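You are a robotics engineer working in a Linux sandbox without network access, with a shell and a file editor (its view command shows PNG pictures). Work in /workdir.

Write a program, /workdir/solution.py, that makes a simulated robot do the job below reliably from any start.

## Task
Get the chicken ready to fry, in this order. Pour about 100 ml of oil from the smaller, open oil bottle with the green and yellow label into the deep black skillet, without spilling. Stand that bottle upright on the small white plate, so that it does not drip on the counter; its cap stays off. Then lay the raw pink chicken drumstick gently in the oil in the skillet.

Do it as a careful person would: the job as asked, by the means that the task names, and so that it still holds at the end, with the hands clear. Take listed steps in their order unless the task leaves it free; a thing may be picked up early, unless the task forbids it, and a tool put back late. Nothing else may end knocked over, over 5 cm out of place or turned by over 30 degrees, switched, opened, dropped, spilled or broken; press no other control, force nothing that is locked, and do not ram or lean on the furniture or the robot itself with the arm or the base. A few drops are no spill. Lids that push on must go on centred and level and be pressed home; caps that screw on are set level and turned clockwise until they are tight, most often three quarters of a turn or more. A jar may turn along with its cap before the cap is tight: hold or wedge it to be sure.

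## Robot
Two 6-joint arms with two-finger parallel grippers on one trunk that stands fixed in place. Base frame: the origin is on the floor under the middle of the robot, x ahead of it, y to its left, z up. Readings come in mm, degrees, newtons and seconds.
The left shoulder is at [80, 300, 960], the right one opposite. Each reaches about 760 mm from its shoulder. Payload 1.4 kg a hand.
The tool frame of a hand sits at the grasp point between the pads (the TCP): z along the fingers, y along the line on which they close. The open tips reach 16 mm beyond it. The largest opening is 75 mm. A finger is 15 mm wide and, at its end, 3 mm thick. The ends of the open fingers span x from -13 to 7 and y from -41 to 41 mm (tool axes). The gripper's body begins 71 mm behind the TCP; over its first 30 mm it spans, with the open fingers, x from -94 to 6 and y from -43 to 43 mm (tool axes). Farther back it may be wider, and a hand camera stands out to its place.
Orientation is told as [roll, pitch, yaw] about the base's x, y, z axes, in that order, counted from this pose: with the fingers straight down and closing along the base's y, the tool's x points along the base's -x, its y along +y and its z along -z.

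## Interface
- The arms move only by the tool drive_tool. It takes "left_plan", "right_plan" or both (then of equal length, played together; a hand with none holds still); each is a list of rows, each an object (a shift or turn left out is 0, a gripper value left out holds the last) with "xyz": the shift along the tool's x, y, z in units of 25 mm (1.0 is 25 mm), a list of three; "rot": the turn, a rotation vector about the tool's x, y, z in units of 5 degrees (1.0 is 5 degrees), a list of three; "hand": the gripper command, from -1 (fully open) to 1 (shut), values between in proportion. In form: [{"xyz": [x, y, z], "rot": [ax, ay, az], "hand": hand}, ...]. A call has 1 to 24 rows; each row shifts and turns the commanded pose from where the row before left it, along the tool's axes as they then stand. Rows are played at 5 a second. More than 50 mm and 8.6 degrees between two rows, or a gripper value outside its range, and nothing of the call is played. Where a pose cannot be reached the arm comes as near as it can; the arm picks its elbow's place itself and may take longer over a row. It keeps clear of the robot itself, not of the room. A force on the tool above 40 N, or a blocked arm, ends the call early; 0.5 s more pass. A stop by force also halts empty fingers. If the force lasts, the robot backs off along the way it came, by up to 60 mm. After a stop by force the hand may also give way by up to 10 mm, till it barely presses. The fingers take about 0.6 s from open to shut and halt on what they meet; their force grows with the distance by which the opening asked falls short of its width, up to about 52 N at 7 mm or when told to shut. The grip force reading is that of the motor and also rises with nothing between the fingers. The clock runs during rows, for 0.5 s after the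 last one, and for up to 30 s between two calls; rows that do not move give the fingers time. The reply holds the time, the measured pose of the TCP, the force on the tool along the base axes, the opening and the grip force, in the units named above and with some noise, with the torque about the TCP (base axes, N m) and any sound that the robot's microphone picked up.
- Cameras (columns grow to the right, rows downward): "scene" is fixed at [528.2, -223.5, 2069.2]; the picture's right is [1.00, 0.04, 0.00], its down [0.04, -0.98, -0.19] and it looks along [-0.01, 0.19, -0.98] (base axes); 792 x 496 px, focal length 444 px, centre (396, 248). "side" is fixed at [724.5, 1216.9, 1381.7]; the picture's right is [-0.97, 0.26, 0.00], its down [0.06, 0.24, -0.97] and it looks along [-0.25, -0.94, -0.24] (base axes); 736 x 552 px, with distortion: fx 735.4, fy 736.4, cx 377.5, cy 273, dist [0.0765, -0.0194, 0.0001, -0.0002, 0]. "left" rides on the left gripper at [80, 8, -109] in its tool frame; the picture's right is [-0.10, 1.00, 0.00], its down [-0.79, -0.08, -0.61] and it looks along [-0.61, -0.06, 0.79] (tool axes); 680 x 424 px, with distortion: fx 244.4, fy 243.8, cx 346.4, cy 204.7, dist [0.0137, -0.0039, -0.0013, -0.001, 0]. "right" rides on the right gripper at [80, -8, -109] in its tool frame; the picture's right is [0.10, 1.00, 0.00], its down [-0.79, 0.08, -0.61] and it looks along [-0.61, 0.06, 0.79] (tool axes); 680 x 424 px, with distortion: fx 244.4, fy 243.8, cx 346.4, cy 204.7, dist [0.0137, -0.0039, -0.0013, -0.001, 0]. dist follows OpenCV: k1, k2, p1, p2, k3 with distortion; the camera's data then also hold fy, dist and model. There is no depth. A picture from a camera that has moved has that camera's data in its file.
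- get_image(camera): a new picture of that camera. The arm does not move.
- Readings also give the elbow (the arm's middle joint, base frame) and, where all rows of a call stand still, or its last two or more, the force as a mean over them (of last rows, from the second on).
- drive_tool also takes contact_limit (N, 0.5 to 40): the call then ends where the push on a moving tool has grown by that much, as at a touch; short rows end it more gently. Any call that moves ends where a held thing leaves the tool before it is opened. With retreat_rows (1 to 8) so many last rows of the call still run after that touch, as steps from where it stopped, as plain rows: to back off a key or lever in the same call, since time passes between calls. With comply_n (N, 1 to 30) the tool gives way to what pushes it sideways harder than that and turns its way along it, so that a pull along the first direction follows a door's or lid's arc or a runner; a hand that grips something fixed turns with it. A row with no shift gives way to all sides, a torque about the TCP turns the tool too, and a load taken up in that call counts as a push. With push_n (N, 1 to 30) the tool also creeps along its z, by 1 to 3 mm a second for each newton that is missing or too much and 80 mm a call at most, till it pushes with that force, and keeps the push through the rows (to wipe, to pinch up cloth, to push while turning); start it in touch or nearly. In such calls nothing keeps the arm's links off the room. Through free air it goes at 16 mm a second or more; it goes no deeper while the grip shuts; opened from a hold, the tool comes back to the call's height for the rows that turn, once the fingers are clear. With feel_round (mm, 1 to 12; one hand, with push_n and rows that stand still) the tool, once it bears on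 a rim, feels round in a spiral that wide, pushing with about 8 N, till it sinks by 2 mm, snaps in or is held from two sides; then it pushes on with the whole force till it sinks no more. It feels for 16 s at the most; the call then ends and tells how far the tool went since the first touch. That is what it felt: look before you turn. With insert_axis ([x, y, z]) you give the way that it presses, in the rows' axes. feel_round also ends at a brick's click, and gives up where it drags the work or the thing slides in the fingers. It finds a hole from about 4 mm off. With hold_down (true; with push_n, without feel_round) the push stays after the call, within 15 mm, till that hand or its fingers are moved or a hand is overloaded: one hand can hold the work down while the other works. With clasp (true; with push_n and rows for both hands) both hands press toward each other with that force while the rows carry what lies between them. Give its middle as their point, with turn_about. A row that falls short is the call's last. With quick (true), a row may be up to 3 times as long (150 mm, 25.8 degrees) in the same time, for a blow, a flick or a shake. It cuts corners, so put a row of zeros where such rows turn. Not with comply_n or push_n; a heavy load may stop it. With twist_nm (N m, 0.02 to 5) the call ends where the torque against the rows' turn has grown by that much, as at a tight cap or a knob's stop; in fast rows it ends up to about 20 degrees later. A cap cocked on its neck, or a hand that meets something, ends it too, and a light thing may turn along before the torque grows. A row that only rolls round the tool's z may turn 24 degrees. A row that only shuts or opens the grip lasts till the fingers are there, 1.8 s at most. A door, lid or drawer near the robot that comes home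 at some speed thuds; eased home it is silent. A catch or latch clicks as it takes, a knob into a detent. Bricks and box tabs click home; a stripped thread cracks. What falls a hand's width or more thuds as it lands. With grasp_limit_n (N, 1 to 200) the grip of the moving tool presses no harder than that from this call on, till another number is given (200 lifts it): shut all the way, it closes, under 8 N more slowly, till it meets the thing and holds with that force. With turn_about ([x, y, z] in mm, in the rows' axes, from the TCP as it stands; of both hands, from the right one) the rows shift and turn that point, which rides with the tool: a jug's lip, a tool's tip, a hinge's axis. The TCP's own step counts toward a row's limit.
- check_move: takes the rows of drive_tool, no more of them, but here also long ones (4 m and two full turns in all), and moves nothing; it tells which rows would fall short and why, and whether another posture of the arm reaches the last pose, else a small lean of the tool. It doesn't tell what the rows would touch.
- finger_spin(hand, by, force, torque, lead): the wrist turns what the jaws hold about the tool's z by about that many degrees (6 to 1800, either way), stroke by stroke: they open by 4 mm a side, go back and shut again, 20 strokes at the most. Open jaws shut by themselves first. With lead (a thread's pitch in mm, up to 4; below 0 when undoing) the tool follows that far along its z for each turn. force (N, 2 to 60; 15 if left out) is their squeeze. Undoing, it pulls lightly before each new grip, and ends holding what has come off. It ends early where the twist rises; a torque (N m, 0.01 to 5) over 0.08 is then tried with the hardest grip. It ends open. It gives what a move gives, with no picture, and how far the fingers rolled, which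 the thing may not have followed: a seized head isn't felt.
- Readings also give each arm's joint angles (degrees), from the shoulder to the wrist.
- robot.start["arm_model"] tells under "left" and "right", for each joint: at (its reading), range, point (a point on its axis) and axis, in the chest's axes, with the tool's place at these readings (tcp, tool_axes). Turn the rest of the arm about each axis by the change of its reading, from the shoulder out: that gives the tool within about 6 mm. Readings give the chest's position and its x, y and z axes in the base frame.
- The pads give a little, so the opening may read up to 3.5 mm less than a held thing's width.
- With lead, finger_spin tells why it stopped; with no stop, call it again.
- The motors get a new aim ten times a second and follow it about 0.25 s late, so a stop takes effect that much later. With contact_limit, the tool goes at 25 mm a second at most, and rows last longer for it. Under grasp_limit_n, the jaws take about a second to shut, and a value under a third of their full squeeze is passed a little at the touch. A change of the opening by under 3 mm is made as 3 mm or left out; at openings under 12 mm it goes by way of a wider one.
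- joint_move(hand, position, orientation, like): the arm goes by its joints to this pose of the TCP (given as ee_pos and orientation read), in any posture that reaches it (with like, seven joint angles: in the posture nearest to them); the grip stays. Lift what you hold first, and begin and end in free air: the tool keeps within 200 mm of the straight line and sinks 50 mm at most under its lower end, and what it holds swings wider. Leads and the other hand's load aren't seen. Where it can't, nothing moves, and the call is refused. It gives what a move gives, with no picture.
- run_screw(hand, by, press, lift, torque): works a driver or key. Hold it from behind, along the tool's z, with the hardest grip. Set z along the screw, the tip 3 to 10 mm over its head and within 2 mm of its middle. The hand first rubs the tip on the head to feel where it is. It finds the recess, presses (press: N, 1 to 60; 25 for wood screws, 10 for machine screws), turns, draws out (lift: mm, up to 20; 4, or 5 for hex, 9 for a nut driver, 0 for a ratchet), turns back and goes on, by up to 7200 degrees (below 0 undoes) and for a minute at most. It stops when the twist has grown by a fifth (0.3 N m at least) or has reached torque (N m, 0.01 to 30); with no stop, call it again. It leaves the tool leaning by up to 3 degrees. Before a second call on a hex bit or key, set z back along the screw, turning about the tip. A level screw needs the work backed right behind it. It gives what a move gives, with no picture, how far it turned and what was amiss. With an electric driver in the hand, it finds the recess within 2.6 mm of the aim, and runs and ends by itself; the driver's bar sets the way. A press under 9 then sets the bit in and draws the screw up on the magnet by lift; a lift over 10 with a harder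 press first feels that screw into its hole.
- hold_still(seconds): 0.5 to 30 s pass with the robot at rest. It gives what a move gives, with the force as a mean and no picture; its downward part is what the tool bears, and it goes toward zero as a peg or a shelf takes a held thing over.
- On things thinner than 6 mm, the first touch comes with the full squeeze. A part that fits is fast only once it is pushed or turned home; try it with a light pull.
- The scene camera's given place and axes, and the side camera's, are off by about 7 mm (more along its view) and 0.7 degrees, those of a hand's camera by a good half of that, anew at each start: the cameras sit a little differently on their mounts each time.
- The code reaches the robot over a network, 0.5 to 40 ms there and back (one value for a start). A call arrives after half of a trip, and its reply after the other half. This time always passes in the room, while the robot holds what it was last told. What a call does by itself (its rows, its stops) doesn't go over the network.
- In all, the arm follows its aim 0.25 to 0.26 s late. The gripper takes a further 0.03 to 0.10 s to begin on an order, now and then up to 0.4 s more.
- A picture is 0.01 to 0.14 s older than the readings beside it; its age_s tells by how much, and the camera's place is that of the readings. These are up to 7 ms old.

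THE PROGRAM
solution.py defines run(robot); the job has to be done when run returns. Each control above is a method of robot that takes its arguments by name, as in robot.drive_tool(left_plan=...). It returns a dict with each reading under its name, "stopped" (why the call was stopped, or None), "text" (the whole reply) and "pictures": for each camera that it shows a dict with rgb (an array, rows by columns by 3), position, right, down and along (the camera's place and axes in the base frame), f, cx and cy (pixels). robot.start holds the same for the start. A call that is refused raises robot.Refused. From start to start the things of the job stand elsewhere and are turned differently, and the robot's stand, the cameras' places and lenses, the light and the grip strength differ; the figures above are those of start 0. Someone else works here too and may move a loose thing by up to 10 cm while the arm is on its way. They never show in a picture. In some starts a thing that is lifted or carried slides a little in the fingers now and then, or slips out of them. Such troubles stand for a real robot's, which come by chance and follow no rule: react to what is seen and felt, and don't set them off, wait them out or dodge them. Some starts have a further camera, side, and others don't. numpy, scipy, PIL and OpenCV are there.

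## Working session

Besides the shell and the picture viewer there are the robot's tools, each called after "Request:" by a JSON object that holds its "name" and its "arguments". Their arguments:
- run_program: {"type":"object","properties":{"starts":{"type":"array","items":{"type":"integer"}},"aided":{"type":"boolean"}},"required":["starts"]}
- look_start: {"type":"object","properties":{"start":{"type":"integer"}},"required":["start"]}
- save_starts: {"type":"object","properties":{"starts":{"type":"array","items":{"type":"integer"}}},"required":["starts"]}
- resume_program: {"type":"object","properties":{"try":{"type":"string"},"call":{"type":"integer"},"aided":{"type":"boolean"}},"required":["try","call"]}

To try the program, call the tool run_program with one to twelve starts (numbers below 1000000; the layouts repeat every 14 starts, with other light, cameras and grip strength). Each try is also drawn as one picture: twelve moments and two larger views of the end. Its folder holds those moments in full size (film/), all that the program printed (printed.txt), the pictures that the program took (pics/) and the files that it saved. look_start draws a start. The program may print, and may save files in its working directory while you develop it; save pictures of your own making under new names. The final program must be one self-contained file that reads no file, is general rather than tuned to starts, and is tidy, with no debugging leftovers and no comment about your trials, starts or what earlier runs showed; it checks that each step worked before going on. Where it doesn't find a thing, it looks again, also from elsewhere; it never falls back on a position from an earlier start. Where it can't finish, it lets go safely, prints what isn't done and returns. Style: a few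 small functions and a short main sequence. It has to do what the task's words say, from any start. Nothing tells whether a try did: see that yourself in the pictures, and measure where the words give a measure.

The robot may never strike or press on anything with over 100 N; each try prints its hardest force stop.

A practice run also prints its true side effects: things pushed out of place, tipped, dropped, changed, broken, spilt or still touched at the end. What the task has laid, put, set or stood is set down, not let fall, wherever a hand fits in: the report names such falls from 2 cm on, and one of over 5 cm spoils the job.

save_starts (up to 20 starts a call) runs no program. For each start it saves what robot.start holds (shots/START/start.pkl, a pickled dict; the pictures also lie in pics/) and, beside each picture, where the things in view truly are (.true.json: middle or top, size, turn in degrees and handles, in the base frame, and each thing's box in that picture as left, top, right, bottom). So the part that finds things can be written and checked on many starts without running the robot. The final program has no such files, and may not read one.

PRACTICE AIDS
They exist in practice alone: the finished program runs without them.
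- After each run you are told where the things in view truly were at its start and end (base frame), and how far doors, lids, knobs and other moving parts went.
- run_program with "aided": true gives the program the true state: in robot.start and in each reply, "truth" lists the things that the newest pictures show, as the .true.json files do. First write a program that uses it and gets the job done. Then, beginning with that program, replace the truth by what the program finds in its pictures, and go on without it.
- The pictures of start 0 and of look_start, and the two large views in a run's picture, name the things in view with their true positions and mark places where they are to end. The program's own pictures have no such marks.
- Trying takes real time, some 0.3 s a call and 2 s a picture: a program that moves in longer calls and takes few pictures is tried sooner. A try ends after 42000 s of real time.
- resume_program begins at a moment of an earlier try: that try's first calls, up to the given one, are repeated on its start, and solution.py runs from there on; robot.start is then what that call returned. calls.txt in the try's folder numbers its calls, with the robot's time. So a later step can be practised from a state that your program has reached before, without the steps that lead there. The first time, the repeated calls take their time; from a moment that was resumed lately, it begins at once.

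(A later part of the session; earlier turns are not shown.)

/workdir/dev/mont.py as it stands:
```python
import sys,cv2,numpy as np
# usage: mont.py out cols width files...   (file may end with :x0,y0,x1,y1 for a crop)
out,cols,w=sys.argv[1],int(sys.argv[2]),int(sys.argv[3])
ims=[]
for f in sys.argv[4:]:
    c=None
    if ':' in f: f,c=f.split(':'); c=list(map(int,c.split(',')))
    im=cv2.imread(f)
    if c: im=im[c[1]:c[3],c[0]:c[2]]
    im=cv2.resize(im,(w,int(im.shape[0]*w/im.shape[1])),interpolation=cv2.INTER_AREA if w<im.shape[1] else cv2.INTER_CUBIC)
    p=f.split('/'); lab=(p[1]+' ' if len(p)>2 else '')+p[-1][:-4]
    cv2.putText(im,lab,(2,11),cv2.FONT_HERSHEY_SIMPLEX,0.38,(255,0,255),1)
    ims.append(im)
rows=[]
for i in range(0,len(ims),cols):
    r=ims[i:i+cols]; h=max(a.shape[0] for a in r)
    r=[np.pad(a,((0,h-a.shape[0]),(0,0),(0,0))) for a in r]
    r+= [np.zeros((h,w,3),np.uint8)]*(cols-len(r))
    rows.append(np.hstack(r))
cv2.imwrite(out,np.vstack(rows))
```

View /workdir/runs/035_start323/film.png

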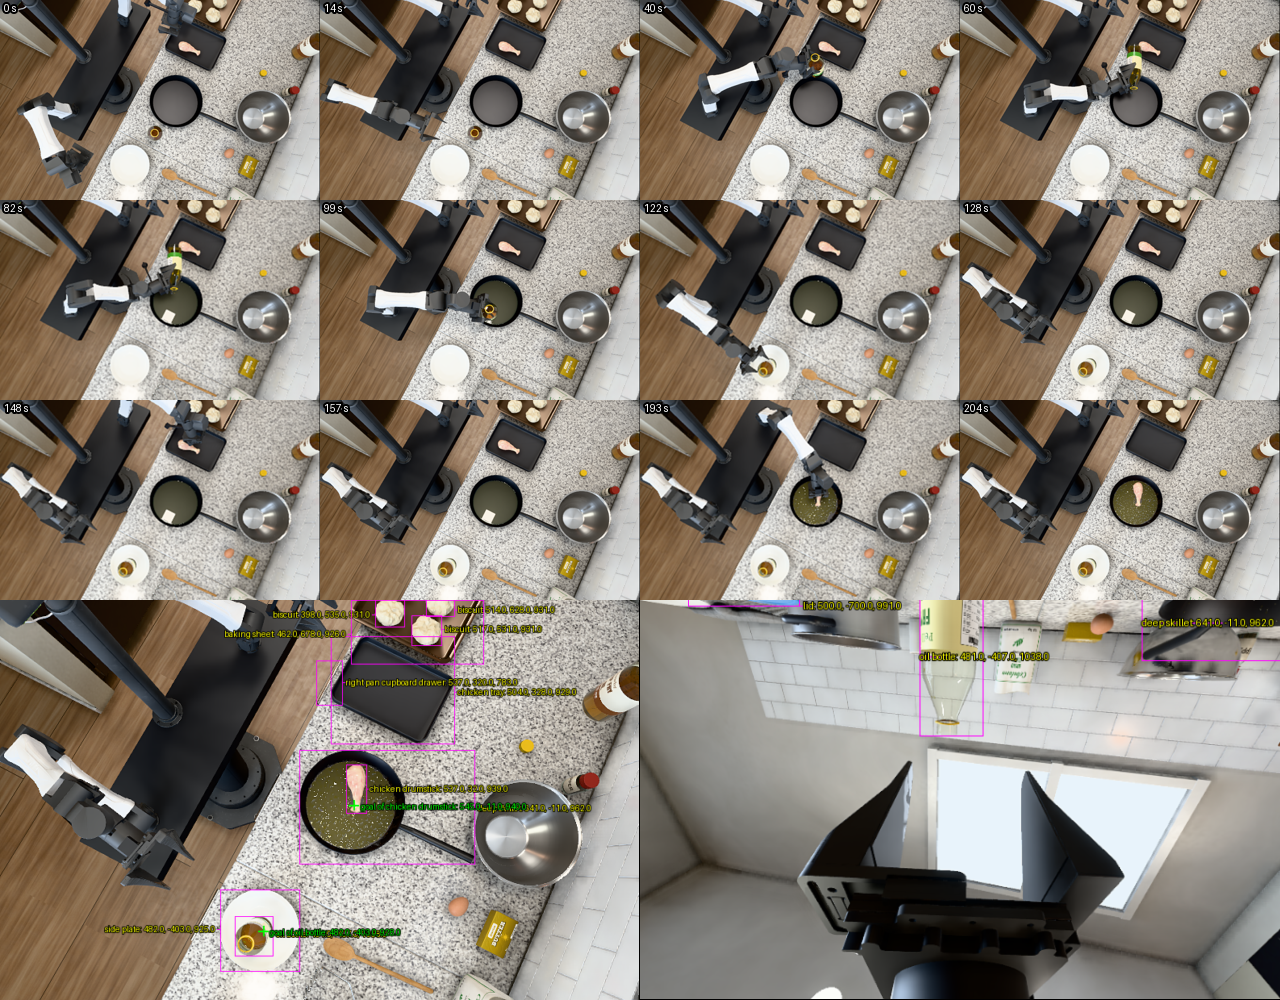

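```bash
cd /workdir; md5sum solution.py dev/solution_035.py; grep -nE "#dbg|truth|pickle|open\(\"|\blog\(" solution.py | grep -v np.log; python3 dev/mont.py /tmp/m.png 4 480 $(for d in runs/035_start3* runs/036_start3*; do ls $d/pics/*_scene.png | sort | tail -1; done)
```

```text
598bd8d20f39ebbbd97f6a7d6a13a2bb  solution.py
598bd8d20f39ebbbd97f6a7d6a13a2bb  dev/solution_035.py
```

View /tmp/m.png

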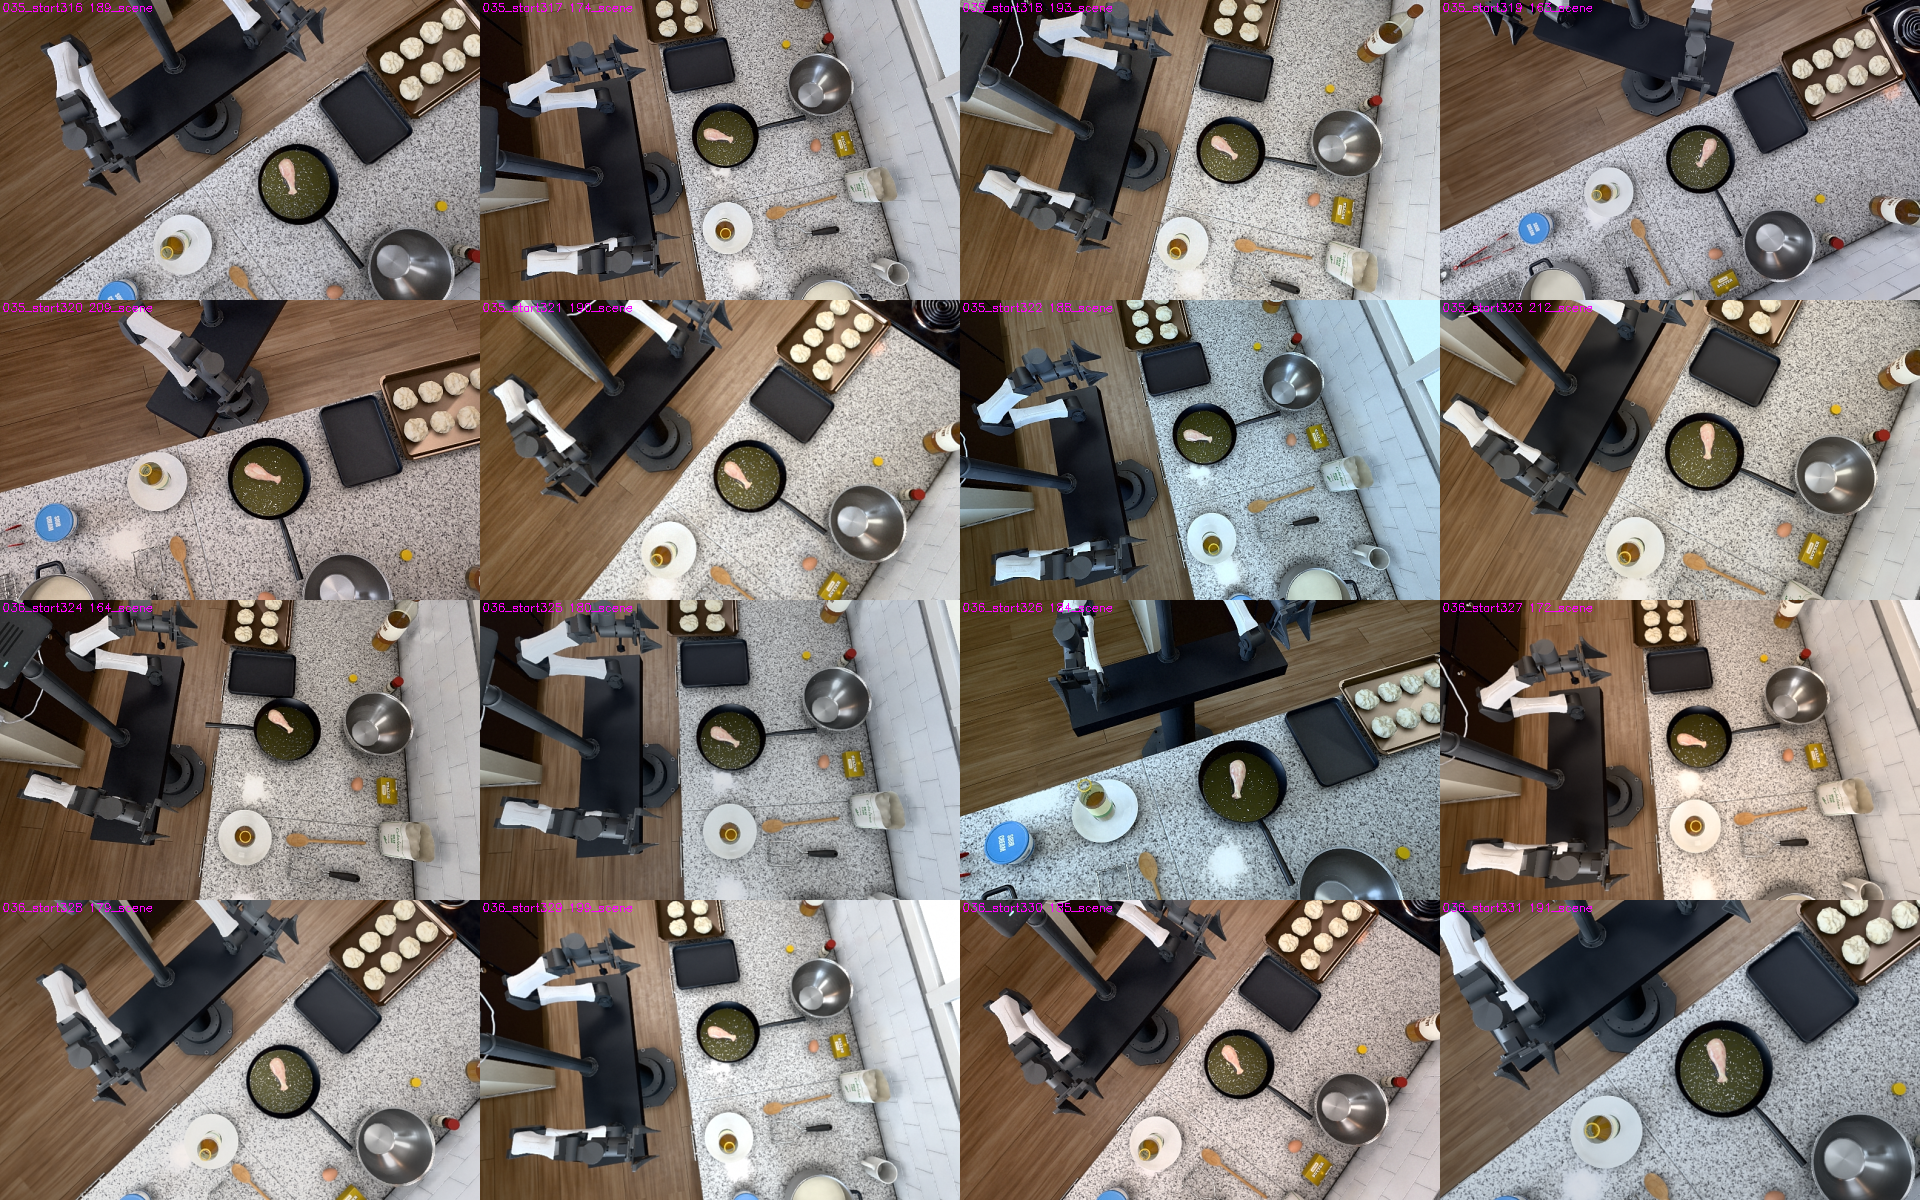

